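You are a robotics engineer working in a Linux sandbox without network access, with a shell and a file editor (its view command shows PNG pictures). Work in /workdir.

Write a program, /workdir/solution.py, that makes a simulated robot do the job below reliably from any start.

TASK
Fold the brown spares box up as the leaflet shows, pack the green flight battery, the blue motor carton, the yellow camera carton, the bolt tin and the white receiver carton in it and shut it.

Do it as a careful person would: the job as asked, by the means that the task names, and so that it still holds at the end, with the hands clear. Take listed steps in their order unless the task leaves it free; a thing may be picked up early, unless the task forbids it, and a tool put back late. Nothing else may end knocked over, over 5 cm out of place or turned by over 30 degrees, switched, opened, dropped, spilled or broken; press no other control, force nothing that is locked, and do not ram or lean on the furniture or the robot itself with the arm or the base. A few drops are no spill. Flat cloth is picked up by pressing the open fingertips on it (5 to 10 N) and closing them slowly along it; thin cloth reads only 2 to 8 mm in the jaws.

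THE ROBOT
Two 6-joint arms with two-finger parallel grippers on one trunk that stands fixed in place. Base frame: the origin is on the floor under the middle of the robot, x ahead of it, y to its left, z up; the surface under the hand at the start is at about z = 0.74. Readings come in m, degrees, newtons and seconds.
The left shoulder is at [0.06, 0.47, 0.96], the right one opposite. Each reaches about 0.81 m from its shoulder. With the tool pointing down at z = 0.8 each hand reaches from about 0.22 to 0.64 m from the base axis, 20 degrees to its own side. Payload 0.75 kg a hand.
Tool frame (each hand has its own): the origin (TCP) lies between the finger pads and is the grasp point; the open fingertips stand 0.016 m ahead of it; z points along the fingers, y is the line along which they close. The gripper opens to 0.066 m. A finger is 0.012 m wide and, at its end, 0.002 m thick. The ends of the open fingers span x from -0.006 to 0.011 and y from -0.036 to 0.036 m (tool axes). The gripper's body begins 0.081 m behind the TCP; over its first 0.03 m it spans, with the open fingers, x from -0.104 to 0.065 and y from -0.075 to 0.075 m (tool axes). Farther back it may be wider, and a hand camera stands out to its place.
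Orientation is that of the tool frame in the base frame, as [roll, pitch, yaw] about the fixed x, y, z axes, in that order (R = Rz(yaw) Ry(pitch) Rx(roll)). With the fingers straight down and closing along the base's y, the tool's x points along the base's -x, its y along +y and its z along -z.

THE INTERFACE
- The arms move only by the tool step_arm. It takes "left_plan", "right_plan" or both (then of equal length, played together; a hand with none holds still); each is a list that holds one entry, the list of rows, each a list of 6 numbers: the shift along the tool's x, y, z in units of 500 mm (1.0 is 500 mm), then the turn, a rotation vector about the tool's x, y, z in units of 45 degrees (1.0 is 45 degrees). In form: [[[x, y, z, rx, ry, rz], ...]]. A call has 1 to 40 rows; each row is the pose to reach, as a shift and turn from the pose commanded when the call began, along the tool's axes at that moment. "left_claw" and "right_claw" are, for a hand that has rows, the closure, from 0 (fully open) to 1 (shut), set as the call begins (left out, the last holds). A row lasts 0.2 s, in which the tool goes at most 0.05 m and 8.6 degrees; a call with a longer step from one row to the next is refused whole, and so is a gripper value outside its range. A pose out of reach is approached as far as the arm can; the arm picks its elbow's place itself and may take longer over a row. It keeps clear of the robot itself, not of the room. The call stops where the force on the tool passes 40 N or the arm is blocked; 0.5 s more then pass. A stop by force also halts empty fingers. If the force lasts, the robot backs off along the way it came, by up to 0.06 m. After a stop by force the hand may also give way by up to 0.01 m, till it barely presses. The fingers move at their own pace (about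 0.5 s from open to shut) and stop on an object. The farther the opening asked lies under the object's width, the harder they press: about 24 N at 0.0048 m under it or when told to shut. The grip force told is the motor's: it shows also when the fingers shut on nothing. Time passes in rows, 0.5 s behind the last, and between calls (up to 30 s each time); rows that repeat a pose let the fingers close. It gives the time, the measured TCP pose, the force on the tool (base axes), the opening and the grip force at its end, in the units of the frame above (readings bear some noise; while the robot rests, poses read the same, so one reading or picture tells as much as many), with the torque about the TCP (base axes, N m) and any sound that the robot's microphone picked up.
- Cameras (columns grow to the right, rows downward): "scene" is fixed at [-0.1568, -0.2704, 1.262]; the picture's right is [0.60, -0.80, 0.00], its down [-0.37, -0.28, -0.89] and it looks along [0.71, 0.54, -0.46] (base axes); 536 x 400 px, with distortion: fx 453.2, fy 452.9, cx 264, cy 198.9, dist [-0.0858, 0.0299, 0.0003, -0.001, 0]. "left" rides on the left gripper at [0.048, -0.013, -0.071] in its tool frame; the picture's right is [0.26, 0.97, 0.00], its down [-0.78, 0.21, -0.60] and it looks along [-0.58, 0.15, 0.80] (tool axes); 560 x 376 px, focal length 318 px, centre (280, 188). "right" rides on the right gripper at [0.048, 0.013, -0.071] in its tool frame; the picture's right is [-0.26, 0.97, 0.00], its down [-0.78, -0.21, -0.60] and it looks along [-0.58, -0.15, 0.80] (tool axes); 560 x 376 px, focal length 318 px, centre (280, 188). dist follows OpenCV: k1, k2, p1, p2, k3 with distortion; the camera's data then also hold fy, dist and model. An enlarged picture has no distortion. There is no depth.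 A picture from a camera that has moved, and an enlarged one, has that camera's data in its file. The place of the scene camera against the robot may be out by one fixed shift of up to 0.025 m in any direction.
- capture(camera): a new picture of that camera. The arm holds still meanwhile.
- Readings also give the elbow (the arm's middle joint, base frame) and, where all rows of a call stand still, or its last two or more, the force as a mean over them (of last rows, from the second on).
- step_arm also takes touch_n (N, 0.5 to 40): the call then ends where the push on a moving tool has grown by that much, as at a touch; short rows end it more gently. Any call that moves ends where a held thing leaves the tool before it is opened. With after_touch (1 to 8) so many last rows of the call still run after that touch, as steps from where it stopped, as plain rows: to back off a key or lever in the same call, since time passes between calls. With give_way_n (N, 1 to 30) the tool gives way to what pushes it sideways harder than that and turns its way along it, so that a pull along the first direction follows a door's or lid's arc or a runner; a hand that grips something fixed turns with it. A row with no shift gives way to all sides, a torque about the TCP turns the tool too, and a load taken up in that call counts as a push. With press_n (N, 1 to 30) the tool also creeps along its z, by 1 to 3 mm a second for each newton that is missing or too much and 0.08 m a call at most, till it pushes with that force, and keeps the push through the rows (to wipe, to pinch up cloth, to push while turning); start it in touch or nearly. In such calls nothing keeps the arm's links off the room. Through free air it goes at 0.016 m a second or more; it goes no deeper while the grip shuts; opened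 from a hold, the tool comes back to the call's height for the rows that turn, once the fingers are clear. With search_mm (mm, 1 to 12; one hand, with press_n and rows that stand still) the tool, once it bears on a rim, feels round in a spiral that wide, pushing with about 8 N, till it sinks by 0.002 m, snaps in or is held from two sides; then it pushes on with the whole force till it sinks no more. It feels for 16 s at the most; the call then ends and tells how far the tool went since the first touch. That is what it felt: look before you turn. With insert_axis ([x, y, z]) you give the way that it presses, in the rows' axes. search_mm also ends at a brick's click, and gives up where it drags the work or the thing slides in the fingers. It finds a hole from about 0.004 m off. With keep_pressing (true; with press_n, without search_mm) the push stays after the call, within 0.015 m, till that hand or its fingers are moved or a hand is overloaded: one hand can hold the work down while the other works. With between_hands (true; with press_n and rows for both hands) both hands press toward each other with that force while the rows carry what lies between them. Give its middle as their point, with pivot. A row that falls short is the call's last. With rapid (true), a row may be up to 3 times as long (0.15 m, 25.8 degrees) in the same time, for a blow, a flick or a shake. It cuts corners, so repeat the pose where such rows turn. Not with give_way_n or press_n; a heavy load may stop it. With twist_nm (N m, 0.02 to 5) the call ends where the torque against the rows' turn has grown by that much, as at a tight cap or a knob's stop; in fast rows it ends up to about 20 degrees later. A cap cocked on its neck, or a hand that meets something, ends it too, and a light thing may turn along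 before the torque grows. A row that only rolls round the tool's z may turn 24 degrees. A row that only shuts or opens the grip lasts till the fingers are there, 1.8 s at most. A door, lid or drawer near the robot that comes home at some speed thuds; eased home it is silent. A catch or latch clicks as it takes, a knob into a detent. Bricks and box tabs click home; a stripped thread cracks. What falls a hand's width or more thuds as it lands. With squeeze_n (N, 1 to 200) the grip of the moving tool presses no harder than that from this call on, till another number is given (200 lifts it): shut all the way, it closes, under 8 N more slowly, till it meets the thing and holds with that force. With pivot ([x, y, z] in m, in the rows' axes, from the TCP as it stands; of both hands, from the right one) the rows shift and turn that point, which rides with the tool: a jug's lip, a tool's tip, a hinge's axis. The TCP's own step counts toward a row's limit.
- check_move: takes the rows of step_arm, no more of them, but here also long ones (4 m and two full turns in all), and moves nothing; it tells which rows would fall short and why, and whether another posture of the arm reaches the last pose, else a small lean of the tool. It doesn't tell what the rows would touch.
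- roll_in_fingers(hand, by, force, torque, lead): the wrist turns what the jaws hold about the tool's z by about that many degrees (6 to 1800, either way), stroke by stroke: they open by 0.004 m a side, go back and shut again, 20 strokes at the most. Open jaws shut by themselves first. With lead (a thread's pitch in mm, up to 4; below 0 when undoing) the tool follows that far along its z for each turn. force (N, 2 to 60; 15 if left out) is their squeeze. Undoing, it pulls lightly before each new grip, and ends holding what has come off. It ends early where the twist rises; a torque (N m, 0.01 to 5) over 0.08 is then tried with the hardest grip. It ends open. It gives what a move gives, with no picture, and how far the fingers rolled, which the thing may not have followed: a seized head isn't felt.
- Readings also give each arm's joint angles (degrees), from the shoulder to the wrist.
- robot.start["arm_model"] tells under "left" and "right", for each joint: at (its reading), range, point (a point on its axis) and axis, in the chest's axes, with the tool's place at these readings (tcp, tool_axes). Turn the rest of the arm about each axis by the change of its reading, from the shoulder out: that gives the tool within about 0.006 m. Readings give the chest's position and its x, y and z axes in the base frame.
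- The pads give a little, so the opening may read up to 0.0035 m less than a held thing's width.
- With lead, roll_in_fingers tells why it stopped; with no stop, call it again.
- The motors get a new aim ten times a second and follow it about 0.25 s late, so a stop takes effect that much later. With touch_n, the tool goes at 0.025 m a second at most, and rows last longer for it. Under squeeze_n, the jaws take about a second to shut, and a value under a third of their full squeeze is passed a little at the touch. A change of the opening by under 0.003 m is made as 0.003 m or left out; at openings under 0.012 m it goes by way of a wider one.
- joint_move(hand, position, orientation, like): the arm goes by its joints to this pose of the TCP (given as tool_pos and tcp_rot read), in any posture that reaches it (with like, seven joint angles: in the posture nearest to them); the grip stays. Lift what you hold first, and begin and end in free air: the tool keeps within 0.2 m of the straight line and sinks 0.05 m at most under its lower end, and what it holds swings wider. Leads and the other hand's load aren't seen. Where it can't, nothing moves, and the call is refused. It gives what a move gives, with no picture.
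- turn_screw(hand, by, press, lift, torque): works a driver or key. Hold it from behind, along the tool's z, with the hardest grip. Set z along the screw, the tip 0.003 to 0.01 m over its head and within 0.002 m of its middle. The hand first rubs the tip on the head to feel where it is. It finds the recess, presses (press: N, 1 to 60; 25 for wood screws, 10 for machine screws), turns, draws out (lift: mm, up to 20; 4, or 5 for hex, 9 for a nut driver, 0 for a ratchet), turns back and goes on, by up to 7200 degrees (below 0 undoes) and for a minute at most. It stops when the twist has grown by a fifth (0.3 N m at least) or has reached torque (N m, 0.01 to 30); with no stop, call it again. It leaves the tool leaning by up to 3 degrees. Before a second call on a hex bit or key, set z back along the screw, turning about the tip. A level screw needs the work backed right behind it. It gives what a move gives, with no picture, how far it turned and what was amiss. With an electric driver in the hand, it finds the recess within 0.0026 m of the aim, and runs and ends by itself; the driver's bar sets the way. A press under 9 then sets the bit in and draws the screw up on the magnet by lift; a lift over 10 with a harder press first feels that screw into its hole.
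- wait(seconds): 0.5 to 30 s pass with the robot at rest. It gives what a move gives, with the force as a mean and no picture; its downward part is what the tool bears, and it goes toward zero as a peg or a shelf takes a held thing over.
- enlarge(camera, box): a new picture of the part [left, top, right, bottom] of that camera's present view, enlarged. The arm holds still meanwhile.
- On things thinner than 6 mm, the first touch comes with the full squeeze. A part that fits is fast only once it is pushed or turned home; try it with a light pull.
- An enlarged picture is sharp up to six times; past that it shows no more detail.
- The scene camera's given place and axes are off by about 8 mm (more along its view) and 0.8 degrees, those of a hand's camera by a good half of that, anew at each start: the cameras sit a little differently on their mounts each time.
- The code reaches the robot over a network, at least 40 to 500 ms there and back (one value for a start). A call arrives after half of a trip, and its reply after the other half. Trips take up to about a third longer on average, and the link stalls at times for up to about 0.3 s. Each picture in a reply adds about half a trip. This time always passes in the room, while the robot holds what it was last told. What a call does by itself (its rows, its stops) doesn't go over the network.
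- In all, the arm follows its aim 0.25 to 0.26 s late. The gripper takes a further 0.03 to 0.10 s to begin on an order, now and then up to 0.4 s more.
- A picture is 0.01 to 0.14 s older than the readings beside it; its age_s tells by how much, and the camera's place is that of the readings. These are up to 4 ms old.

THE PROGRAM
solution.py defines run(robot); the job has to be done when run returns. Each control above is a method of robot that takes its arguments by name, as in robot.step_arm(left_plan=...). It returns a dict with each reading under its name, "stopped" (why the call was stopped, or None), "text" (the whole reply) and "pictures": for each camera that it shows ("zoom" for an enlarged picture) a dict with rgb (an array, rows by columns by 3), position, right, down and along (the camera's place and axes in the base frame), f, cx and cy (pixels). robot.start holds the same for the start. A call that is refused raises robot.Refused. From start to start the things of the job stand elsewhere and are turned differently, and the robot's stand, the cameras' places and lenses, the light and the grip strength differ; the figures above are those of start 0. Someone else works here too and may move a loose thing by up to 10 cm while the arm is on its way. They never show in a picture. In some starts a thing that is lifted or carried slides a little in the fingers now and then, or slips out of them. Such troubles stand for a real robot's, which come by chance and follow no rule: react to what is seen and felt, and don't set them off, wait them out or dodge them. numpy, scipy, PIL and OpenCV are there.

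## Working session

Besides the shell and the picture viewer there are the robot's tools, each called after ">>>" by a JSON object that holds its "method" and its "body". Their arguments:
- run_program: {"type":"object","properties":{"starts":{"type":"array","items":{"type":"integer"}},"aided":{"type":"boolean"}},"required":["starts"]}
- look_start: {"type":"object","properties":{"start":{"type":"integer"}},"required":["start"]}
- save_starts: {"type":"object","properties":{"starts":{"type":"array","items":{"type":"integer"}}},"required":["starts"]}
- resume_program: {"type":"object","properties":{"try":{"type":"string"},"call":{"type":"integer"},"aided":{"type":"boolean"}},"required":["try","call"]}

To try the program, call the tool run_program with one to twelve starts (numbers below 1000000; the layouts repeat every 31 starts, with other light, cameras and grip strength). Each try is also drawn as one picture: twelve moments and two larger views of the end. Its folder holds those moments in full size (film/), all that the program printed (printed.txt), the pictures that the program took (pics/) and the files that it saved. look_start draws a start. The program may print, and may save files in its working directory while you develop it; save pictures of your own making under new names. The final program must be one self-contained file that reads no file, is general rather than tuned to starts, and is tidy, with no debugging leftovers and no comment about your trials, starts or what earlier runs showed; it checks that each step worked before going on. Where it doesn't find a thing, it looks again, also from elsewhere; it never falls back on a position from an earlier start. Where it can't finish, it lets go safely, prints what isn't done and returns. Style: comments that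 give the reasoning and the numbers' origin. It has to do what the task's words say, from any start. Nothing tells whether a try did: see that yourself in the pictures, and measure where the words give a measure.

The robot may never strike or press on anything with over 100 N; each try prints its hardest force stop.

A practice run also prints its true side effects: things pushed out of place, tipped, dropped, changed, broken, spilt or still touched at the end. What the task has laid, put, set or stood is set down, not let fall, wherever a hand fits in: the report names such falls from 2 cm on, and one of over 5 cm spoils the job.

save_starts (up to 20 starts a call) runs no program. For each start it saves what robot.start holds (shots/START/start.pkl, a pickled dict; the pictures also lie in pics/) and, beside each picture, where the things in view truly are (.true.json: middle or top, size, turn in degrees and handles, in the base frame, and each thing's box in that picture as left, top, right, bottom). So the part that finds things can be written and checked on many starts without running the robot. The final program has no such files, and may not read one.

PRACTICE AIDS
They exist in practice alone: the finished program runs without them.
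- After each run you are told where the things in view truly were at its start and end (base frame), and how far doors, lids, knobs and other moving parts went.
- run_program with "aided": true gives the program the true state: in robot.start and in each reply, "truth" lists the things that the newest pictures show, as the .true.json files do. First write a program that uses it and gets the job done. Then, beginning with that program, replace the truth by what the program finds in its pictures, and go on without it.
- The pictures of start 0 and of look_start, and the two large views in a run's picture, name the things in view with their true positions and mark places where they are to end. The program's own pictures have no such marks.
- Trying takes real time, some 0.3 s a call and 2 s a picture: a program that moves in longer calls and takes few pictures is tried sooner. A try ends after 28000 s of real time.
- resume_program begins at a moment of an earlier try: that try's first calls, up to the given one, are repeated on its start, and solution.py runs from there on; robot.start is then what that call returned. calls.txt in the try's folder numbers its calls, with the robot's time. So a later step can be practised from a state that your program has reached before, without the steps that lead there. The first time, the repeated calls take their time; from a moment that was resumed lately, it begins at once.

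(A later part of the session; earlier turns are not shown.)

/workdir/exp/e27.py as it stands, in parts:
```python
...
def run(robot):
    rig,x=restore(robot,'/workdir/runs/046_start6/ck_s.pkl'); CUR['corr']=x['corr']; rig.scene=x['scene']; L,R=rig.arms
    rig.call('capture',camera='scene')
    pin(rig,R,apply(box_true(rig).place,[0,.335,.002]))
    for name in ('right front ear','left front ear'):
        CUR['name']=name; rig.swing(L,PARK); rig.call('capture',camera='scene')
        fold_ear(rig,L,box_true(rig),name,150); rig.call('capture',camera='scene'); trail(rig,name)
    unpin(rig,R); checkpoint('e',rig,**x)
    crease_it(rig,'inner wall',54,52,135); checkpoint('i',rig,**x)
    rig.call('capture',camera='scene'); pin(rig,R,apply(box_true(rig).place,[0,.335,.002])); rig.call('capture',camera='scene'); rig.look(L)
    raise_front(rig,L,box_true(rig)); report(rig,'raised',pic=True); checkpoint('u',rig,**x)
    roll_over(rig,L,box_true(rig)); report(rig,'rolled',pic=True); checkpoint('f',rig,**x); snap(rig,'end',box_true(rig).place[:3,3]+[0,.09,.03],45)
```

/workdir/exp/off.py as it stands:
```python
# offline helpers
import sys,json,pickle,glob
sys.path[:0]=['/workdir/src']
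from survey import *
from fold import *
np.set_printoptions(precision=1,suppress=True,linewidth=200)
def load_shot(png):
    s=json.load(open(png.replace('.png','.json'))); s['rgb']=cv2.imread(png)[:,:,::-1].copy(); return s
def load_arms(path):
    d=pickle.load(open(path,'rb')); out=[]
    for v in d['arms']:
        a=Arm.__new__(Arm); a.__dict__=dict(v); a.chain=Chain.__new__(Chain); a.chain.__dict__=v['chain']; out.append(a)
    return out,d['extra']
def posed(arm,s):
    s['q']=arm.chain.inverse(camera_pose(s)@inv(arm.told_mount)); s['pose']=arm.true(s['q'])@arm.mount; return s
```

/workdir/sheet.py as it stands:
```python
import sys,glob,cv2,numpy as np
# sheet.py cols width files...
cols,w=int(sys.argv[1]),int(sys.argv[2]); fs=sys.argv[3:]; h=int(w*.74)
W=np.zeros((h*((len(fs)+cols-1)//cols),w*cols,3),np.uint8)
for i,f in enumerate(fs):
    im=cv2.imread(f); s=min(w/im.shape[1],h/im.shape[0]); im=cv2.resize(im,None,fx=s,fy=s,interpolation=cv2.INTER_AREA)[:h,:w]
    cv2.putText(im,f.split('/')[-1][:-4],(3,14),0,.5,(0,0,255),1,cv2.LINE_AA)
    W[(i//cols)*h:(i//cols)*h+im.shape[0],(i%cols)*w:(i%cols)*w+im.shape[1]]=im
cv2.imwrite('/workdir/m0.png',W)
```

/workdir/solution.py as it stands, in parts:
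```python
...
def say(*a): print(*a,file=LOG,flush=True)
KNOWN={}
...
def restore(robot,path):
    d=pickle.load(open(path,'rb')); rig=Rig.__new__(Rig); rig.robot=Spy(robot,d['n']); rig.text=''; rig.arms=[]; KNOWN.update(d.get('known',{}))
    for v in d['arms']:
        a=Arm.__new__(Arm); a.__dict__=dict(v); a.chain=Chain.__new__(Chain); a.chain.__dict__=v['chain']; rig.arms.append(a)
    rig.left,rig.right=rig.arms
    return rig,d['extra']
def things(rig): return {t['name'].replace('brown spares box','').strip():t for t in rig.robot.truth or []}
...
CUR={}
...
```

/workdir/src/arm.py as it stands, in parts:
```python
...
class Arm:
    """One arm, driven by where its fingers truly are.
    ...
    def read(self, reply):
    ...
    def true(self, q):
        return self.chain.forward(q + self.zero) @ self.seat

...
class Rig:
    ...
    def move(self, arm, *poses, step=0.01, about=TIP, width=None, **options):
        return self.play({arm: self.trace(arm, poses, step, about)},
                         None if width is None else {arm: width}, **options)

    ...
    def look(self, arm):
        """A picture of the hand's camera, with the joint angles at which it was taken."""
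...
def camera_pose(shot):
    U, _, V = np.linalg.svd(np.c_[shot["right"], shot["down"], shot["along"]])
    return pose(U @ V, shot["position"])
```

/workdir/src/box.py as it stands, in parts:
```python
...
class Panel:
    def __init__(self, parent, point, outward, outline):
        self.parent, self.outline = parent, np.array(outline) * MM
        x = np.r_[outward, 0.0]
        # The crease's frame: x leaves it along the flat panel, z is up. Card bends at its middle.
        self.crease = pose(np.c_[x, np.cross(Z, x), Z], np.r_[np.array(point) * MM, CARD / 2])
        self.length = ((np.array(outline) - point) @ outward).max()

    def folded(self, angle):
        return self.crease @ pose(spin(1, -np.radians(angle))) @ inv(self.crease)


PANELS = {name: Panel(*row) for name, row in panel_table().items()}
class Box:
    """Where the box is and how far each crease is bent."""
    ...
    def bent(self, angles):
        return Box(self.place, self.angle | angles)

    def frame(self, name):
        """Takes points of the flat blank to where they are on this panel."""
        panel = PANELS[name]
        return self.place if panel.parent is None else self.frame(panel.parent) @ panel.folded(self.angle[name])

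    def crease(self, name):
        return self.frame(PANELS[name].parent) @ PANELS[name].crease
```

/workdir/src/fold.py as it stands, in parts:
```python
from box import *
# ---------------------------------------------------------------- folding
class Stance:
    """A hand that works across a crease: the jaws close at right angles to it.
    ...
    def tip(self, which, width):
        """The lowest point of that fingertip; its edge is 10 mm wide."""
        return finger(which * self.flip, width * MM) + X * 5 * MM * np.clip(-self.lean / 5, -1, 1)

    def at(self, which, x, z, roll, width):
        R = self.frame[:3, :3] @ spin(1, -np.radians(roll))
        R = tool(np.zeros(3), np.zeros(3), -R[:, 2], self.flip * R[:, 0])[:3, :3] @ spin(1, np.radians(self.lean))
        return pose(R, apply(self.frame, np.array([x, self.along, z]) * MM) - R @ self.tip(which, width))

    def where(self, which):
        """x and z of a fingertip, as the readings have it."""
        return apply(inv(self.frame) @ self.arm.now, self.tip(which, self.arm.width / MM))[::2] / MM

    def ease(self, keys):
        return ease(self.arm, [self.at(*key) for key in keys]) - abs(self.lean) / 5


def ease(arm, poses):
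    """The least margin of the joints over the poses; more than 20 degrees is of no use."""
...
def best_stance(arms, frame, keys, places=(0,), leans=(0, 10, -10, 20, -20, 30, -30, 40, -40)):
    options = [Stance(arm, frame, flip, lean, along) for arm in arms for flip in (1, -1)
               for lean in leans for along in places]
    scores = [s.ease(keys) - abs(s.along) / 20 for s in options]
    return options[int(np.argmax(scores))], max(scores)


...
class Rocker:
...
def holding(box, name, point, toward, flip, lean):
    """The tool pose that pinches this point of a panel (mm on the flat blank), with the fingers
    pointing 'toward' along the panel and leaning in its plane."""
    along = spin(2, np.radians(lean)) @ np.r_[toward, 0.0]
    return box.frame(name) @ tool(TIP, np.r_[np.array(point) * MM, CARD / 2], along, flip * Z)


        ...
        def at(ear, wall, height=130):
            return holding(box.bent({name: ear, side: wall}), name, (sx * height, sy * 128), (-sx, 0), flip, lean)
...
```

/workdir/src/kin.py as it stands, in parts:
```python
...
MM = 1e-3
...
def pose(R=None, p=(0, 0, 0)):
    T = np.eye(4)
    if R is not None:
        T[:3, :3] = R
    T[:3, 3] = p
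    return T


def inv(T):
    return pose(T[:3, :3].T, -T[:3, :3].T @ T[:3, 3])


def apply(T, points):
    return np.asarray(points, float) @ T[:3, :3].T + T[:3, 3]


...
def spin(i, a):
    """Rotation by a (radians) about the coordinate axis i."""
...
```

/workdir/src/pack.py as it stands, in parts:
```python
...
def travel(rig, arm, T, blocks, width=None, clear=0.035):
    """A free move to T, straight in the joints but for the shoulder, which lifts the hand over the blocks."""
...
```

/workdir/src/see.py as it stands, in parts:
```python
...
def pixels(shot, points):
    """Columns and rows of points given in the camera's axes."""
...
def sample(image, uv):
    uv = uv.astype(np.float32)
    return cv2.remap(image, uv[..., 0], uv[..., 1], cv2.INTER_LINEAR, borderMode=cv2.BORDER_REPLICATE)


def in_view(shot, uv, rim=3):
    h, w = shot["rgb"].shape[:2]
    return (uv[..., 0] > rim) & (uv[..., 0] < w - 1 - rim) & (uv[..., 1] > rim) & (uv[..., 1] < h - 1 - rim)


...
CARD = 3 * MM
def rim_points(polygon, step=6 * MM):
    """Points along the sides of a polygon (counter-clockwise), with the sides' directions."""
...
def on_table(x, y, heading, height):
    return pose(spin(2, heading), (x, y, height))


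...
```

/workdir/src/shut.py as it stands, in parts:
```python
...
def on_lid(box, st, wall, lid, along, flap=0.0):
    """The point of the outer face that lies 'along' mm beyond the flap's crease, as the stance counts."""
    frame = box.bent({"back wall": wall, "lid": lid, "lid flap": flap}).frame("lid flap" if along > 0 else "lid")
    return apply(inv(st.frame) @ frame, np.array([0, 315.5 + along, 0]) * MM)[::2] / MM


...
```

>>> {"method": "resume_program", "body": {"try": "065_start6", "call": 690, "aided": true}}

```text
start 6: the program ran to its end; ended at 1132 s after 21 calls; force stops 0; side effects: none; picture: runs/066_start6/film.png
truly, at the start (base frame, m): brown spares box middle [0.454, 0.377, 0.741], turned 167.0 degrees; green flight battery middle [0.484, -0.095, 0.76], turned -89.0 degrees; brown spares box inside top [0.454, 0.375, 0.743], turned 167.0 degrees; blue motor carton middle [0.354, -0.08, 0.759], turned -88.0 degrees; yellow camera carton middle [0.419, -0.132, 0.759], turned -97.0 degrees; bolt tin middle [0.544, -0.144, 0.756], turned -92.0 degrees; white receiver carton middle [0.59, -0.081, 0.756], turned -98.0 degrees; picking board middle [0.469, -0.107, 0.743], turned -92.0 degrees; brown spares box back wall middle [0.428, 0.263, 0.741], turned to -0.0 degrees (shut 90.0, open 0.0); video goggles middle [0.414, -0.29, 0.766], turned -90.0 degrees; brown spares box lid flap middle [0.378, 0.049, 0.741], turned to 0.0 degrees (shut 90.0, open 0.0); brown spares box lid middle [0.402, 0.154, 0.741], turned to 0.0 degrees (shut 90.0, open 0.0); brown spares box right back ear middle [0.309, 0.291, 0.741], turned to 0.0 degrees (shut 90.0, open 0.0); brown spares box left back ear middle [0.547, 0.236,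 0.741], turned to 0.0 degrees (shut 90.0, open 0.0); brown spares box right lid wing middle [0.293, 0.176, 0.741], turned to 0.0 degrees (shut 90.0, open 0.0); brown spares box left lid wing middle [0.511, 0.125, 0.741], turned to 0.0 degrees (shut 90.0, open 0.0)
truly, at the end (base frame, m): brown spares box middle [0.425, 0.433, 0.741], turned -177.0 degrees; green flight battery middle [0.459, 0.475, 0.757], turned -177.0 degrees; brown spares box inside top [0.425, 0.432, 0.743], turned -177.0 degrees; blue motor carton middle [0.375, 0.466, 0.756], turned -177.0 degrees; yellow camera carton middle [0.48, 0.394, 0.756], turned -177.0 degrees; bolt tin middle [0.423, 0.401, 0.753], turned -173.0 degrees; white receiver carton middle [0.366, 0.391, 0.753], turned -87.0 degrees; brown spares box wall top middle [0.421, 0.522, 0.793], turned to 85.9 degrees (shut 90.0, open 0.0); brown spares box lid middle [0.426, 0.427, 0.792], turned to 92.1 degrees (shut 90.0, open 0.0); brown spares box lid flap middle [0.422, 0.514, 0.771], turned to 87.7 degrees (shut 90.0, open 0.0); brown spares box inner wall middle [0.421, 0.518, 0.768], turned to 93.3 degrees (shut 90.0, open 0.0); brown spares box front wall middle [0.421, 0.525, 0.767], turned to 89.4 degrees (shut 90.0, open 0.0); brown spares box right front ear middle [0.354, 0.519, 0.767], turned to 89.6 degrees (shut 90.0, open 0.0); brown spares box left lid wing middle [0.518, 0.435, 0.772], turned to 87.8 degrees (shut 90.0, open 0.0); brown spares box left side middle [0.522, 0.438, 0.767], turned to 89.2 degrees (shut 90.0, open 0.0); brown spares box right lid wing middle [0.333, 0.426, 0.772], turned to 87.8 degrees (shut 90.0, open 0.0)
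truly, parts that move: brown spares box back wall turns from 90 (shut) to 0 (open) degrees: -0 at the start, -0 to 90.5 on the way, 90.5 at the end; brown spares box lid flap turns from 90 (shut) to 0 (open) degrees: 0 at the start, 0 to 99.4 on the way, 87.7 at the end; brown spares box lid turns from 90 (shut) to 0 (open) degrees: 0 at the start, 0 to 92.1 on the way, 92.1 at the end; brown spares box right back ear turns from 90 (shut) to 0 (open) degrees: 0 at the start, 0 to 89.3 on the way, 89.3 at the end; brown spares box left back ear turns from 90 (shut) to 0 (open) degrees: 0 at the start, 0 to 90 on the way, 90 at the end; brown spares box right lid wing turns from 90 (shut) to 0 (open) degrees: 0 at the start, 0 to 87.8 on the way, 87.8 at the end; brown spares box left lid wing turns from 90 (shut) to 0 (open) degrees: 0 at the start, 0 to 87.8 on the way, 87.8 at the end; brown spares box right side turns from 90 (shut) to 0 (open) degrees: 89 at the start, 88.8 to 89 on the way, 88.8 at the end
```

```bash
cd /workdir && W=200 ./l 4 400 | sed 's/FW=.. //; s/IW=.. //; s/.FE=.. //g; s/WT=.. //; s/[LR]S=.. //g'
```

```text
runs/066_start6
[691 1099s] t0 [-69.5 118.8 -2. 64.7] w=65.9 err=[ 0.9 0.5 -0.1] tip=[ -0.6 -55.1 119.1]: LLW=87 L=59 LF=69 RLW=87 box 426,433,1 -177.0
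[692 1100s] t1 [-68.1 114.7 -8.9 59.5] w=59.3 err=[ 0.7 1.3 -0.2] tip=[ -0.5 -54.4 111.4]: LLW=87 L=62 LF=80 RLW=87 box 426,433,1 -177.0
[693 1102s] t2 [-65.9 111. -16.1 53. ] w=51.1 err=[ 0.1 2.3 -0.4] tip=[ -0.7 -54.1 104.8]: LLW=87 L=65 LF=92 RLW=87 box 425,432,1 -177.0
[694 1104s] t3 [-63.8 107.2 -23.1 46.2] w=44.9 err=[ 0.4 1.8 -0.3] tip=[ -1.1 -53. 99.3]: LLW=87 L=70 LF=99 RLW=87 box 425,431,1 -177.0
[695 1105s] t4 [-61.9 100.6 -28.2 41.9] w=42.1 err=[1.1 2.7 0.5] tip=[ -1.3 -55.3 92.7]: LLW=87 L=74 LF=99 RLW=87 box 426,428,1 -177.0
[697 1106s] t5 [-58.8 91.7 -30.2 42.4] w=42.5 err=[ 0.4 1.7 -0.1] tip=[ -0.5 -59. 82.4]: LLW=87 L=77 LF=97 RLW=87 box 426,427,1 -177.0
[698 1107s] t6 [-56.8 84.9 -31. 43.3] w=42.5 err=[0.4 1.3 0.2] tip=[ -0.5 -60.9 75.4]: LLW=87 L=80 LF=95 RLW=87 box 426,427,1 -177.0
[699 1108s] t7 [-55.2 78. -31.8 44.2] w=42.1 err=[-0.9 0.6 -1.9] tip=[ 0.1 -63.4 66.1]: LLW=88 L=83 LF=92 RLW=88 box 425,425,1 -177.0
[701 1113s] open w=65.9 err=[1.9 0.5 0. ] tip=[ -2.3 -69.2 81.3]: LLW=88 L=83 LF=92 RLW=88 box 425,433,1 -177.0
[702 1114s] p83 w=65.9 err=[ 1. -0.4 0.2] tip=[ -1.4 -72.5 72.1]: LLW=88 L=85 LF=92 RLW=88 box 425,433,1 -177.0
[703 1116s] p86 w=65.9 err=[-0. 0.1 -0.5] tip=[ -0.2 -73.7 64.6]: LLW=88 L=88 LF=91 RLW=88 box 425,433,1 -177.0
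[704 1117s] p89 w=65.9 err=[ 0.2 -0.1 0.1] tip=[ -0.4 -73.9 58.2]: LLW=88 L=91 LF=89 RLW=88 box 425,433,1 -177.0
[705 1118s] p90.5 w=65.9 err=[ 0.3 0.1 -0. ] tip=[ -0.6 -74.2 54.5]: LLW=88 L=92 LF=88 RLW=88 box 425,433,1 -177.0
[708 1121s] closed: LLW=88 L=92 LF=88 RLW=88 box 425,433,1 -177.0
[711 1132s] closed: LLW=88 L=92 LF=88 RLW=88 box 425,433,1 -177.0
```

View /workdir/m0.png

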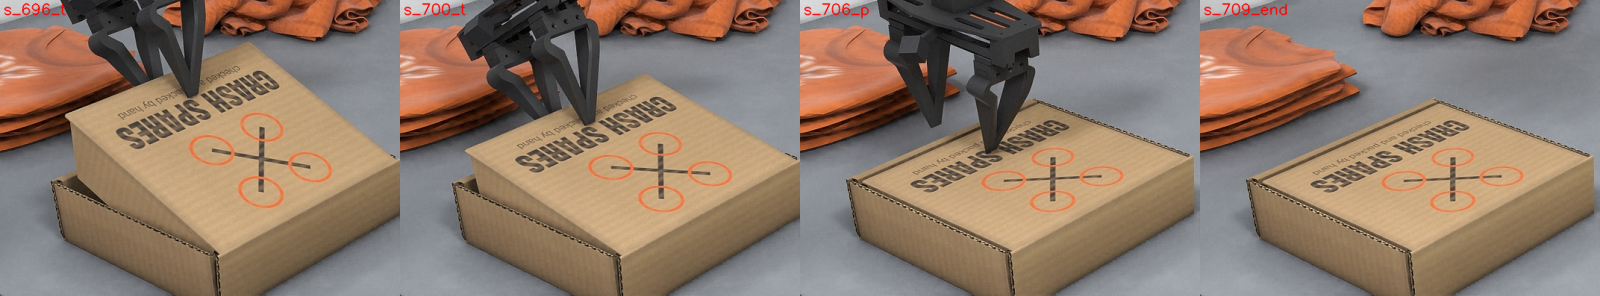

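```bash
cd /workdir
cat > exp/e39.py <<'E'
from dev import *
def run(robot):
    rig,x=restore(robot,'/workdir/runs/065_start6/ck_sw.pkl'); CUR['corr']=x['corr']; rig.scene=x['scene']; L,R=rig.arms
    box=Box(CUR['corr']@on_table(.426,.433,np.radians(-177),.74)); fr=box.crease('front wall'); st=Stance(L,fr,1,0)
    def tell(tag):
        T=things(rig); c=lambda n: apply(inv(fr)@CUR['corr'],T[n]['centre'])[::2]*1000
        lid,flap=c('lid'),c('lid flap'); al=np.degrees(np.arcsin((lid[1]-51)/86.5)); corner=lid+86.5*np.array([np.cos(np.radians(al)),np.sin(np.radians(al))])
        sh=apply(inv(fr)@CUR['corr'],KNOWN['']['centre'])[0]*1000+91.5; el=T['lid flap']['now']-al; tip=corner+44*np.array([np.cos(np.radians(el)),-np.sin(np.radians(el))])
        say(f"{tag} al={al:.0f} L={T['lid']['now']:.0f} LF={T['lid flap']['now']:.0f} el={el:.0f} rear={st.where(-1)-corner} front={st.where(1)-corner} slide={sh:.0f} margin={-7.8-(tip[0]-sh+1.5):.1f} z={tip[1]-52.6:.0f} w={L.width*1000:.0f}")
    for wall, lid, flap, a, b in ((89, 61, 68, 40, 38), (88, 64, 80, 38, 35), (87, 67, 92, 35, 32), (86, 70, 104, 32, 29), (85, 74, 114, 30, 26),
                                  (85, 78, 114, 29, 25), (85, 81, 111, 28, 24), (85, 84, 107, 28, 24)):
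        rear, front = on_lid(box, st, wall, lid, -a), on_lid(box, st, wall, lid, b, flap)
        dx, dz = front - rear
        k=(st.INNER, *rear, np.degrees(np.arctan2(dz, dx)), min(np.hypot(dx, dz), 66))
        rig.move(L,st.at(*k),step=.004,rest=0,width=k[4]*MM,squeeze_n=7,about=st.tip(-1,k[4])); tell(f'{k[3]:.0f} {k[4]:.0f}')
E
./b exp/e39.py
```

```text
(no output)
```

>>> {"method": "resume_program", "body": {"try": "065_start6", "call": 690, "aided": true}}

```text
start 6: the program ran to its end; ended at 1108 s after 8 calls; force stops 0; side effects: spares box lid is still touched; spares box flap is still touched; picture: runs/067_start6/film.png
truly, at the start (base frame, m): brown spares box middle [0.454, 0.377, 0.741], turned 167.0 degrees; green flight battery middle [0.484, -0.095, 0.76], turned -89.0 degrees; brown spares box inside top [0.454, 0.375, 0.743], turned 167.0 degrees; blue motor carton middle [0.354, -0.08, 0.759], turned -88.0 degrees; yellow camera carton middle [0.419, -0.132, 0.759], turned -97.0 degrees; bolt tin middle [0.544, -0.144, 0.756], turned -92.0 degrees; white receiver carton middle [0.59, -0.081, 0.756], turned -98.0 degrees; picking board middle [0.469, -0.107, 0.743], turned -92.0 degrees; brown spares box back wall middle [0.428, 0.263, 0.741], turned to -0.0 degrees (shut 90.0, open 0.0); video goggles middle [0.414, -0.29, 0.766], turned -90.0 degrees; brown spares box lid flap middle [0.378, 0.049, 0.741], turned to 0.0 degrees (shut 90.0, open 0.0); brown spares box lid middle [0.402, 0.154, 0.741], turned to 0.0 degrees (shut 90.0, open 0.0); brown spares box right back ear middle [0.309, 0.291, 0.741], turned to 0.0 degrees (shut 90.0, open 0.0); brown spares box left back ear middle [0.547, 0.236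, 0.741], turned to 0.0 degrees (shut 90.0, open 0.0); brown spares box right lid wing middle [0.293, 0.176, 0.741], turned to 0.0 degrees (shut 90.0, open 0.0); brown spares box left lid wing middle [0.511, 0.125, 0.741], turned to 0.0 degrees (shut 90.0, open 0.0)
truly, at the end (base frame, m): brown spares box lid flap middle [0.422, 0.505, 0.804], turned to 94.3 degrees (shut 90.0, open 0.0); brown spares box front wall middle [0.421, 0.519, 0.767], turned to 89.5 degrees (shut 90.0, open 0.0); brown spares box lid middle [0.426, 0.418, 0.809], turned to 82.4 degrees (shut 90.0, open 0.0); brown spares box right lid wing middle [0.333, 0.42, 0.79], turned to 87.5 degrees (shut 90.0, open 0.0); brown spares box right side middle [0.329, 0.422, 0.767], turned to 88.9 degrees (shut 90.0, open 0.0); brown spares box back wall middle [0.43, 0.334, 0.767], turned to 86.6 degrees (shut 90.0, open 0.0); brown spares box right back ear middle [0.362, 0.335, 0.768], turned to 89.3 degrees (shut 90.0, open 0.0); folded orange t-shirt middle [0.444, 0.782, 0.771], turned -89.0 degrees; folded orange t-shirt middle [0.452, 0.787, 0.75], turned -91.0 degrees; purple antenna middle [0.539, -0.32, 0.773], turned -90.0 degrees; black tray middle [0.439, -0.518, 0.757], turned -90.0 degrees; video goggles middle [0.414, -0.29, 0.766], turned -90.0 degrees; purple antenna middle [0.539, -0.26, 0.773], turned -90.0 degrees; antenna holder middle [0.539, -0.29, 0.749], turned -90.0 degrees; orange club t-shirt middle [0.778, 0.77, 0.775], its own corners (two of the hem, then the upper outer ends) [[0.697, 0.774, 0.742], [0.773, 0.793, 0.741], [0.794, 0.672, 0.741], [0.717, 0.843, 0.743]], the middle of its top edge [0.869, 0.717, 0.742], 17% lying open; box leaflet middle [0.771, 0.204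, 0.873], turned -92.0 degrees
truly, parts that move: brown spares box back wall turns from 90 (shut) to 0 (open) degrees: -0 at the start, -0 to 90.5 on the way, 86.6 at the end; brown spares box lid flap turns from 90 (shut) to 0 (open) degrees: 0 at the start, 0 to 103.4 on the way, 94.3 at the end; brown spares box lid turns from 90 (shut) to 0 (open) degrees: 0 at the start, 0 to 82.4 on the way, 82.4 at the end; brown spares box right back ear turns from 90 (shut) to 0 (open) degrees: 0 at the start, 0 to 89.3 on the way, 89.3 at the end; brown spares box left back ear turns from 90 (shut) to 0 (open) degrees: 0 at the start, 0 to 0 on the way, 0 at the end; brown spares box right lid wing turns from 90 (shut) to 0 (open) degrees: 0 at the start, 0 to 87.5 on the way, 87.5 at the end; brown spares box left lid wing turns from 90 (shut) to 0 (open) degrees: 0 at the start, 0 to 0 on the way, 0 at the end; brown spares box wall top turns from 90 (shut) to 0 (open) degrees: 84.7 at the start, 84.7 to 84.7 on the way, 84.7 at the end
```

```bash
cd /workdir && W=200 ./l
```

```text
runs/067_start6
-3 66 al=31 L=59 LF=69 el=38 rear=[-34.7 -21.4] front=[ 31.1 -24.6] slide=-0 margin=-9.6 z=60 w=66
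-10 58 al=28 L=62 LF=80 el=52 rear=[-34.7 -17.2] front=[ 22.1 -27.1] slide=-0 margin=-6.1 z=45 w=58
-17 49 al=26 L=64 LF=94 el=67 rear=[-31.2 -15.7] front=[ 14.3 -29.8] slide=-0 margin=2.7 z=35 w=48
-25 40 al=24 L=69 LF=98 el=73 rear=[-26.6 -11.8] front=[ 10. -28.4] slide=-0 margin=7.8 z=27 w=40
-30 33 al=21 L=74 LF=103 el=83 rear=[-23.6 -8.6] front=[ 4.5 -24.7] slide=-0 margin=13.7 z=16 w=32
-34 32 al=17 L=77 LF=102 el=84 rear=[-22.1 -7.3] front=[ 4.9 -25.3] slide=-0 margin=12.2 z=6 w=32
-36 32 al=14 L=79 LF=98 el=83 rear=[-21.2 -6.7] front=[ 5.2 -25.5] slide=-0 margin=10.3 z=-2 w=32
-37 33 al=11 L=82 LF=95 el=84 rear=[-22. -5.2] front=[ 4. -24.6] slide=-0 margin=7.4 z=-12 w=32
```

```bash
cd /workdir && cat exp/rectall.py; ls shots/3 shots/3/pics; python3 - <<'E'
import json,glob
for n in range(31):
    T={}
    for f in glob.glob(f'shots/{n}/**/*.true.json',recursive=True):
        d=json.load(open(f)); d=d['things'] if isinstance(d,dict) else d
        for t in d: T[t['name']]=t
    g=lambda k:(' '.join(f"{v:.2f}" for v in T[k]['centre'][:2])+f" {T[k].get('yaw',0):.0f}") if k in T else '-'
    print(n,'box',g('brown spares box'),'| board',g('picking board'),'| leaf',g('box leaflet'),'| shirt',g('folded orange t-shirt'),'| gog',g('video goggles'))
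E
python3 sheet.py 4 400 shots/{0,1,2,5,7,9,14,21}/pics/000_scene.png 2>&1 | tail -1
```

```text
from off import *
def rect(s,z=0.74,res=.004):
    xs=np.arange(.9,.1,-res); ys=np.arange(.95,-.6,-res)
    P=np.stack(np.broadcast_arrays(xs[:,None],ys[None,:],z),-1); c=apply(inv(camera_pose(s)),P); uv=pixels(s,c)
    im=sample(s['rgb'],uv); im[~in_view(s,uv,0)|(c[...,2]<.05)]=0
    for y in np.arange(-.4,.9,.2): im[::4,int((.95-y)/res)]=(255,0,0) if abs(y)>.01 else (0,0,255)
    for x in (.3,.5,.7): im[int((.9-x)/res),::4]=(255,0,0)
    return im
if __name__=='__main__':
    ims=[]
    for n in map(int,sys.argv[1:]):
        s=pickle.load(open(f'/workdir/shots/{n}/start.pkl','rb'))['pictures']['scene']; im=rect(s).copy(); cv2.putText(im,str(n),(3,16),0,.6,(255,255,0),2); ims.append(im)
    cv2.imwrite('/workdir/m0.png',np.vstack([np.hstack(ims[i:i+4]) for i in range(0,len(ims),4)])[:,:,::-1])
shots/3:
pics
start.pkl

shots/3/pics:
000_left.json
000_left.png
000_left.true.json
000_right.json
000_right.png
000_right.true.json
000_scene.json
000_scene.png
000_scene.true.json
0 box 0.47 0.41 174 | board 0.50 -0.11 -85 | leaf - | shirt - | gog -
1 box 0.39 0.28 167 | board 0.44 -0.19 -80 | leaf - | shirt - | gog 0.41 -0.39 -90
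2 box 0.44 0.28 -179 | board 0.47 -0.21 -86 | leaf - | shirt - | gog 0.41 -0.39 -90
3 box 0.49 0.25 178 | board - | leaf - | shirt - | gog 0.47 -0.44 -90
4 box 0.43 0.40 -173 | board 0.47 -0.09 -94 | leaf - | shirt - | gog -
5 box 0.49 0.33 165 | board 0.51 -0.16 -89 | leaf - | shirt - | gog 0.46 -0.39 -90
6 box 0.45 0.38 167 | board 0.47 -0.11 -92 | leaf - | shirt - | gog 0.41 -0.29 -90
7 box 0.41 0.15 -22 | board 0.46 -0.23 -84 | leaf - | shirt - | gog 0.41 -0.44 -90
8 box 0.43 0.31 -171 | board 0.46 -0.18 -99 | leaf - | shirt - | gog -
9 box 0.38 0.36 179 | board 0.48 -0.12 -97 | leaf - | shirt - | gog 0.41 -0.34 -90
10 box 0.48 0.26 171 | board 0.46 -0.18 -79 | leaf - | shirt - | gog -
11 box 0.44 0.31 162 | board - | leaf - | shirt - | gog -
12 box 0.45 0.23 173 | board 0.47 -0.26 -92 | leaf - | shirt - | gog 0.41 -0.49 -90
13 box 0.51 0.32 156 | board 0.47 -0.17 89 | leaf - | shirt - | gog 0.47 -0.39 -90
14 box 0.41 0.40 149 | board - | leaf - | shirt - | gog -
15 box 0.50 0.29 169 | board 0.52 -0.20 -96 | leaf - | shirt - | gog 0.47 -0.39 -90
16 box 0.52 0.23 178 | board 0.50 -0.26 -95 | leaf - | shirt - | gog 0.46 -0.44 -90
17 box 0.46 0.20 -178 | board 0.47 -0.23 -85 | leaf - | shirt - | gog 0.46 -0.44 -90
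18 box 0.39 0.26 165 | board 0.46 -0.19 -81 | leaf - | shirt - | gog 0.41 -0.39 -90
19 box 0.43 0.19 171 | board 0.51 -0.26 -97 | leaf - | shirt - | gog 0.46 -0.44 -90
20 box 0.53 0.35 155 | board 0.47 -0.14 -97 | leaf - | shirt - | gog 0.41 -0.34 -90
21 box 0.39 0.30 -160 | board 0.45 -0.17 -95 | leaf - | shirt - | gog -
22 box 0.47 0.22 -175 | board 0.48 -0.29 -83 | leaf - | shirt - | gog -
23 box 0.46 0.27 164 | board 0.51 -0.24 -102 | leaf - | shirt - | gog -
24 box 0.41 0.20 169 | board 0.42 -0.25 85 | leaf - | shirt - | gog -
25 box 0.41 0.26 177 | board 0.47 -0.19 -93 | leaf - | shirt - | gog -
26 box 0.47 0.14 178 | board 0.47 -0.31 -94 | leaf - | shirt - | gog 0.41 -0.49 -90
27 box 0.43 0.43 163 | board 0.45 -0.11 -94 | leaf - | shirt - | gog -
28 box 0.40 0.27 179 | board 0.48 -0.18 80 | leaf - | shirt - | gog 0.41 -0.39 -90
29 box 0.51 0.37 174 | board 0.46 -0.08 -80 | leaf - | shirt - | gog 0.41 -0.29 -90
30 box 0.44 0.28 178 | board 0.45 -0.20 -90 | leaf - | shirt - | gog 0.41 -0.39 -90
```

```bash
cd /workdir/exp && cat off.py && python3 rectall.py 0 1 3 7 9 13 14 16 20 21 24 26 && cd .. && python3 - <<'E'
import cv2,numpy as np
ims=[cv2.resize(cv2.imread(f'shots/{n}/pics/000_scene.png'),(388,290)) for n in (1,7,14,26)]
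m=cv2.imread('m0.png'); r=np.hstack(ims); r=cv2.resize(r,(m.shape[1],290))
cv2.imwrite('m0.png',np.vstack([m,r]))
E
```

```text
# offline helpers
import sys,json,pickle,glob
sys.path[:0]=['/workdir/src']
from survey import *
from fold import *
np.set_printoptions(precision=1,suppress=True,linewidth=200)
def load_shot(png):
    s=json.load(open(png.replace('.png','.json'))); s['rgb']=cv2.imread(png)[:,:,::-1].copy(); return s
def load_arms(path):
    d=pickle.load(open(path,'rb')); out=[]
    for v in d['arms']:
        a=Arm.__new__(Arm); a.__dict__=dict(v); a.chain=Chain.__new__(Chain); a.chain.__dict__=v['chain']; out.append(a)
    return out,d['extra']
def posed(arm,s):
    s['q']=arm.chain.inverse(camera_pose(s)@inv(arm.told_mount)); s['pose']=arm.true(s['q'])@arm.mount; return s
```

View /workdir/m0.png

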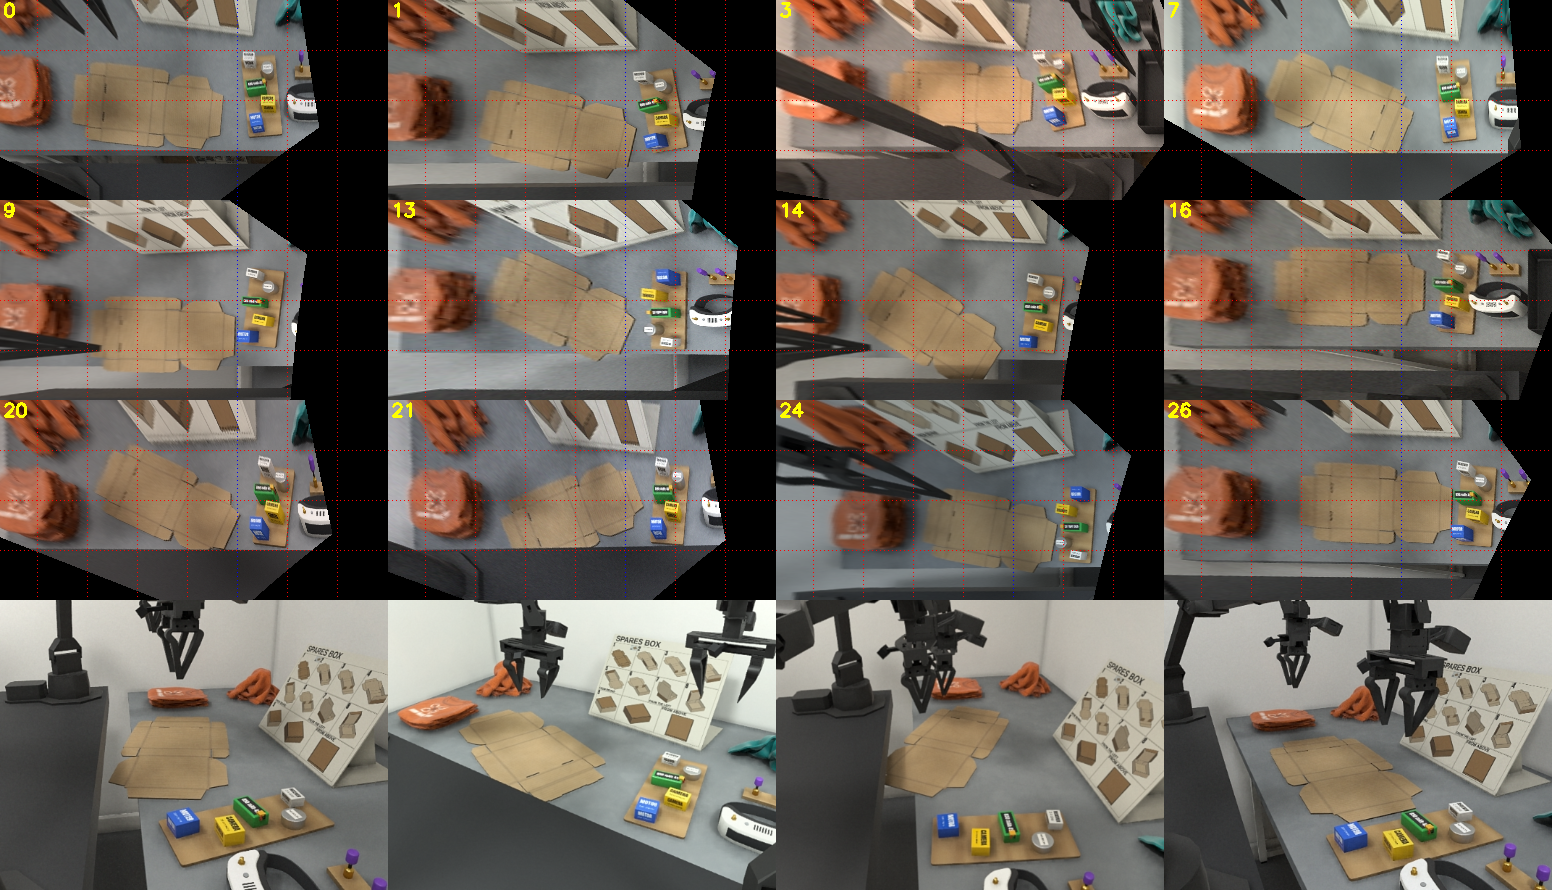

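```bash
cd /workdir
cd exp && cat > o1.py <<'E'
from off import *
def truth(n):
    T={}
    for f in glob.glob(f'/workdir/shots/{n}/pics/*.true.json'):
        d=json.load(open(f)); d=d['things'] if isinstance(d,dict) else d
        for t in d: T[t['name']]=t
    return T
def col(s,P):
    uv=pixels(s,apply(inv(camera_pose(s)),P)); ok=in_view(s,uv); c=np.median(sample(s['rgb'],uv[ok][None])[0].astype(float),0); S=c.sum()
    return S,(c[0]-c[2])/(S+60),(c[0]-2*c[1]+c[2])/(S+60)
if __name__=='__main__':
  for n in range(0,31,3):
    s=pickle.load(open(f'/workdir/shots/{n}/start.pkl','rb'))['pictures']['scene']; T=truth(n); b=T['brown spares box']; B=on_table(*b['centre'][:2],np.radians(b['yaw']),.74)
    g=np.random.default_rng(0).uniform(-1,1,(300,3))*[1,1,0]
    out=[col(s,apply(B,g*[.07,.2,0]+[0,.08,0])),col(s,apply(B,g*[.02,.15,0]+[-.19,.08,0]))]
    print(n,' | '.join('%.0f %.3f %.3f'%o for o in out))
  st=pickle.load(open('/workdir/shots/6/start.pkl','rb')); L,R=Arm('left',st),Arm('right',st)
  KEYS=[(-1,-10,0,0,66),(-1,-10,0,44,50),(-1,-10,60,0,66),(-1,-45,0,0,66)]
  def earease(arm,box,name):
    side=PANELS[name].parent; sx,sy=np.sign(PANELS[name].crease[:2,3])
    def poses(flip,lean):
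        at=lambda ear,h=130: holding(box.bent({name:ear,side:86}),name,(sx*h,sy*128),(-sx,0),flip,lean)
        return [at(0,175)]+[at(a) for a in np.linspace(0,160,6)]
    return max(ease(arm,poses(f,a))-abs(a)/5 for f in (1,-1) for a in (0,10,-10,20,-20))
  for x,yaw in ((.42,180),(.44,170),(.42,190),(.46,160)):
    print(x,yaw)
    for y in (.14,.2,.26,.32,.38,.44):
        box=Box(on_table(x,y,np.radians(yaw),.74)); r=[]
        for name,pl in (('left side',(0,40,-40)),('right side',(0,)),('inner wall',(0,)),('left lid wing',(0,25,-25)),('right lid wing',(0,25,-25)),('lid flap',(0,40,-40))):
            r.append('%s %3.0f/%3.0f'%(''.join(w[0] for w in name.split()),*[best_stance([A],box.crease(name),KEYS,places=pl,leans=(0,10,-10,20,-20))[1] for A in (L,R)]))
        for name in ('left front ear','right front ear','left back ear','right back ear'): r.append('%s %3.0f'%(''.join(w[0] for w in name.split()),earease(L,box,name)))
        print('  ',y,'  '.join(r).replace('-180',' x '))
E
python3 o1.py
```

```text
0 352 0.124 -0.027 | 326 -0.010 -0.010
3 510 0.172 0.000 | 341 0.045 0.005
6 454 0.113 -0.017 | 429 -0.020 0.000
9 402 0.133 -0.018 | 362 -0.002 -0.002
12 321 0.163 0.000 | 281 0.029 0.006
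15 417 0.164 -0.013 | 368 0.032 -0.004
18 378 0.139 -0.018 | 313 0.005 -0.005
21 390 0.111 -0.013 | 336 -0.023 0.008
24 308 0.098 -0.027 | 253 -0.032 -0.006
27 528 0.152 -0.004 | 423 0.023 0.006
30 365 0.136 0.005 | 321 0.008 0.008
0.42 180
   0.14 ls   7/ x   rs  14/ x   iw  18/ x   llw  x /  4  rlw  x / 11  lf  x /  9  lfe  18  rfe  20  lbe  x   rbe  20
   0.2 ls  13/ x   rs  18/ x   iw  20/ x   llw  x /-11  rlw  -7/  6  lf  x /  0  lfe  20  rfe  20  lbe  -2  rbe  20
   0.26 ls  13/ x   rs  20/ x   iw  20/ x   llw -10/ x   rlw   3/ -1  lf -19/-19  lfe  20  rfe  19  lbe  10  rbe  20
   0.32 ls  16/ x   rs  19/ x   iw  20/ x   llw  -1/ x   rlw   9/-18  lf  -0/ x   lfe  20  rfe  18  lbe  17  rbe  20
   0.38 ls  15/ x   rs  18/ x   iw  20/ x   llw   6/ x   rlw  14/ x   lf  12/ x   lfe  20  rfe  18  lbe  20  rbe  20
   0.44 ls  16/ x   rs  16/ x   iw  20/ x   llw  13/ x   rlw  18/ x   lf  18/ x   lfe  20  rfe  19  lbe  20  rbe  20
0.44 170
   0.14 ls  -4/ x   rs  10/ x   iw  17/ x   llw  x / 12  rlw  x / 15  lf  x /  7  lfe  10  rfe  20  lbe  x   rbe  20
   0.2 ls   4/ x   rs  15/ x   iw  20/ x   llw  x /  5  rlw  -7/ 10  lf  x / -3  lfe  17  rfe  20  lbe  x   rbe  20
   0.26 ls   8/ x   rs  19/ x   iw  20/ x   llw -21/ -2  rlw   3/  5  lf  -3/ x   lfe  20  rfe  20  lbe   7  rbe  20
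   0.32 ls   9/ x   rs  19/ x   iw  20/ x   llw  -4/ x   rlw  10/ -6  lf  11/ x   lfe  20  rfe  20  lbe  14  rbe  20
   0.38 ls  14/ x   rs  18/ x   iw  20/ x   llw   8/ x   rlw  15/ x   lf  18/ x   lfe  20  rfe  20  lbe  20  rbe  20
   0.44 ls  14/ x   rs  18/ x   iw  20/ x   llw  11/ x   rlw  19/ x   lf  20/ x   lfe  20  rfe  20  lbe  20  rbe  20
0.42 190
   0.14 ls  11/ x   rs  15/ x   iw  19/ x   llw  x / x   rlw  x /  3  lf  x /  9  lfe  20  rfe  20  lbe  x   rbe  18
   0.2 ls  16/ x   rs  19/ x   iw  20/ x   llw  x / x   rlw -11/ -5  lf  x / -0  lfe  20  rfe  20  lbe  -1  rbe  20
   0.26 ls  18/ x   rs  20/ x   iw  20/ x   llw -35/ x   rlw   0/ x   lf  x /-19  lfe  20  rfe  19  lbe  10  rbe  20
   0.32 ls  17/ x   rs  20/ x   iw  20/ x   llw  -5/ x   rlw   7/ x   lf -21/ x   lfe  20  rfe  17  lbe  16  rbe  20
   0.38 ls  18/ x   rs  18/ x   iw  20/ x   llw   4/ x   rlw  11/ x   lf   3/ x   lfe  20  rfe  16  lbe  19  rbe  20
   0.44 ls  16/ x   rs  18/ x   iw  20/ x   llw   8/ x   rlw  15/ x   lf  13/ x   lfe  20  rfe  18  lbe  20  rbe  20
0.46 160
   0.14 ls  x / x   rs   5/ x   iw  15/ x   llw  x / 17  rlw  x / 17  lf  x /  5  lfe  x   rfe  20  lbe  x   rbe  20
   0.2 ls  -6/ x   rs  11/ x   iw  18/ x   llw  x / 14  rlw  -6/ 12  lf -30/-10  lfe   6  rfe  20  lbe  x   rbe  20
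   0.26 ls   3/ x   rs  16/ x   iw  20/ x   llw -18/  7  rlw   4/  7  lf   7/ x   lfe  11  rfe  20  lbe   4  rbe  20
   0.32 ls   6/ x   rs  20/ x   iw  20/ x   llw  -0/ -5  rlw  10/ -3  lf  16/ x   lfe  14  rfe  20  lbe  13  rbe  20
   0.38 ls   9/ x   rs  19/ x   iw  20/ x   llw   6/ x   rlw  17/ x   lf  20/ x   lfe  15  rfe  20  lbe  20  rbe  20
   0.44 ls  14/ x   rs  19/ x   iw  20/ x   llw  14/ x   rlw  20/ x   lf  20/ x   lfe  15  rfe  20  lbe  20  rbe  20
```

```bash
cd /workdir && cat > src/track.py <<'E'
from box import *
# ---------------------------------------------------------------- finding the box

def evidence(shot):
    """+1 where a picture shows card or wood, -1 where it shows something grey like the table, 0 at
    the dark fingers and at all that has a colour. Under any lamp card is 0.13 browner than the
    table, and its green lies midway between its red and its blue."""
    if "evidence" not in shot:
        rgb = cv2.GaussianBlur(shot["rgb"].astype(np.float32), (3, 3), 0)
        light = rgb.sum(2)
        brown, tint = (rgb @ np.float32([[1, 1], [0, -2], [-1, 1]]) / (light[..., None] + 60)).transpose(2, 0, 1)
        grey = (np.abs(brown - 0.01) < 0.07) & (np.abs(tint) < 0.04) & (light > 170)
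        level = np.percentile(brown[grey], 40) if grey.sum() > 500 else 0.0
        known = (light > 140) & (np.abs(tint + 0.01) < 0.06) & (np.abs(brown - level - 0.08) < 0.14)
        shot["evidence"] = np.clip((brown - level - 0.06) / 0.03, -1, 1).astype(np.float32) * known
    return shot["evidence"]


class Ground:
    """The table from above, in cells of 5 mm."""

    CELL = 5 * MM
    LOW = np.array([0.1, -0.7])
    SHAPE = (160, 320)

    def __init__(self, height):
        self.height = height
        self.points = np.dstack([np.indices(self.SHAPE).transpose(1, 2, 0) * self.CELL + self.LOW,
                                 np.full(self.SHAPE, height)])
        self.bare = np.zeros(self.SHAPE, bool)

    def drape(self, shot, image):
        """An image of this camera, laid on the table; 0 where the camera does not look."""
        points = apply(inv(shot["pose"]), self.points)
        uv = pixels(shot, points)
        seen = in_view(shot, uv) & (points[..., 2] > 0.6 * np.linalg.norm(points, axis=2))
        return (sample(image, uv).T * seen.T).T

    def find(self, box, shots):
        """Slide and turn the box's outline over the pictures. Returns its best place and the
        share of the outline and of a grey rim round it that fits there."""
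        seen = np.clip(sum(self.drape(s, evidence(s)) for s in shots), -1, 1).astype(np.float32)
        slabs, found = Box(np.eye(4), box.angle).slabs(), []
        for heading in np.radians(range(0, 360, 3)):
            inside = np.zeros((161, 161), np.uint8)
            for slab in slabs:
                cells = (slab @ spin(2, heading).T)[:, 1::-1] / self.CELL + 80
                cv2.fillConvexPoly(inside, cv2.convexHull(np.int32(cells * 16)), 1, shift=4)
            stencil = 2 * inside.astype(np.float32) - cv2.dilate(inside, np.ones((11, 11)))
            stencil *= 1 - 0.7 * cv2.erode(inside, np.ones((11, 11)))
            fits = cv2.filter2D(seen, -1, stencil / np.abs(stencil).sum(), borderType=cv2.BORDER_CONSTANT)
            found.append((fits.max(), heading, np.unravel_index(fits.argmax(), fits.shape)))
        share, heading, cell = max(found)
        self.dbg = max(f[0] for f in found if np.cos(f[1] - heading) < 0.5)
        return pose(spin(2, heading), self.points[cell]), share
E
python3 - <<'E'
s=open('/workdir/src/box.py').read()
s=s.replace("""        self.length = ((np.array(outline) - point) @ outward).max()
""","""        self.length = ((np.array(outline) - point) @ outward).max()
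        self.rim, self.along = rim_points(self.outline)
        skin = np.vstack([np.pad(self.outline, ((0, 0), (0, 1))), self.rim[::4]])
        self.skin = np.vstack([skin, skin + Z * CARD])
""")
s+='''
    def slabs(self):
        """For each panel, points all round it."""
        return [apply(self.frame(name), panel.skin) for name, panel in PANELS.items()]
'''
open('/workdir/src/box.py','w').write(s)
s=open('/workdir/src/fold.py').read().replace('from box import *','from track import *'); open('/workdir/src/fold.py','w').write(s)
E
echo "src/box.py src/track.py src/fold.py src/pack.py src/shut.py" > parts.txt
cd exp; cat > o2.py <<'E'
from o1 import *
import time
g=Ground(.74); ims=[]
for n in range(31):
    st=pickle.load(open(f'/workdir/shots/{n}/start.pkl','rb')); s=st['pictures']['scene']; s['pose']=camera_pose(s); b=truth(n)['brown spares box']
    t=time.time(); B,q=g.find(Box(np.eye(4)),[s])
    print(n,'%.2f %.2f'%(q,g.dbg),((B[:2,3]-b['centre'][:2])*1000).round(),round((np.degrees(np.arctan2(B[1,0],B[0,0]))-b['yaw']+180)%360-180),'%.1fs'%(time.time()-t),end=' || ' if n%3<2 else '\n')
    if n<4:
        for c in ('scene','left','right'):
            s=st['pictures'][c]; ims.append(np.vstack([cv2.resize(s['rgb'][:,:,::-1],(260,190)),cv2.resize(np.dstack([np.uint8(evidence(s)*127+128)]*3),(260,190))]))
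cv2.imwrite('../m0.png',np.vstack([np.hstack(ims[:6]),np.hstack(ims[6:])]))
E
python3 o2.py
```

```text
0 0.78 0.67 [14. 30.] 0 4.6s || 1 0.72 0.63 [ 4. 53.] 1 3.5s || 2 0.91 0.75 [33. 26.] -1 4.0s
3 0.69 0.64 [15. 42.] 2 4.0s || 4 0.85 0.75 [37.  7.] -1 5.7s || 5 0.86 0.73 [ 9. 35.] 0 6.2s
6 0.91 0.77 [ 6. -7.] 1 3.9s || 7 0.85 0.77 [36. 30.] 1 5.8s || 8 0.87 0.78 [18. 12.] 0 4.2s
9 0.88 0.74 [-15.  16.] 1 4.2s || 10 0.81 0.69 [20. 58.] 0 3.4s || 11 0.76 0.67 [ 14. -13.] 0 3.6s
12 0.79 0.68 [15. 34.] -2 3.7s || 13 0.90 0.76 [-7.  9.] 0 3.4s || 14 0.88 0.76 [24. -2.] -2 4.6s
15 0.85 0.74 [17. -5.] -1 6.0s || 16 0.78 0.68 [32. 49.] -1 4.2s || 17 0.78 0.68 [19. 47.] -2 5.7s
18 0.69 0.58 [-23.   5.] 0 4.1s || 19 0.86 0.73 [-9. 11.] 0 3.6s || 20 0.89 0.75 [ 2. -2.] 1 3.9s
21 0.74 0.71 [22. -6.] 1 3.9s || 22 0.85 0.73 [16. 42.] -2 4.5s || 23 0.77 0.67 [ 5. 57.] 1 3.7s
24 0.67 0.61 [-25.  -6.] 2 4.7s || 25 0.79 0.68 [10. 49.] 0 4.6s || 26 0.72 0.65 [16. 22.] -1 4.2s
27 0.79 0.67 [13. 54.] -1 3.8s || 28 0.84 0.71 [ 0. 13.] 1 3.6s || 29 0.87 0.72 [12. -9.] 0 5.1s
30 0.69 0.63 [15. 47.] -1 5.6s || 
```

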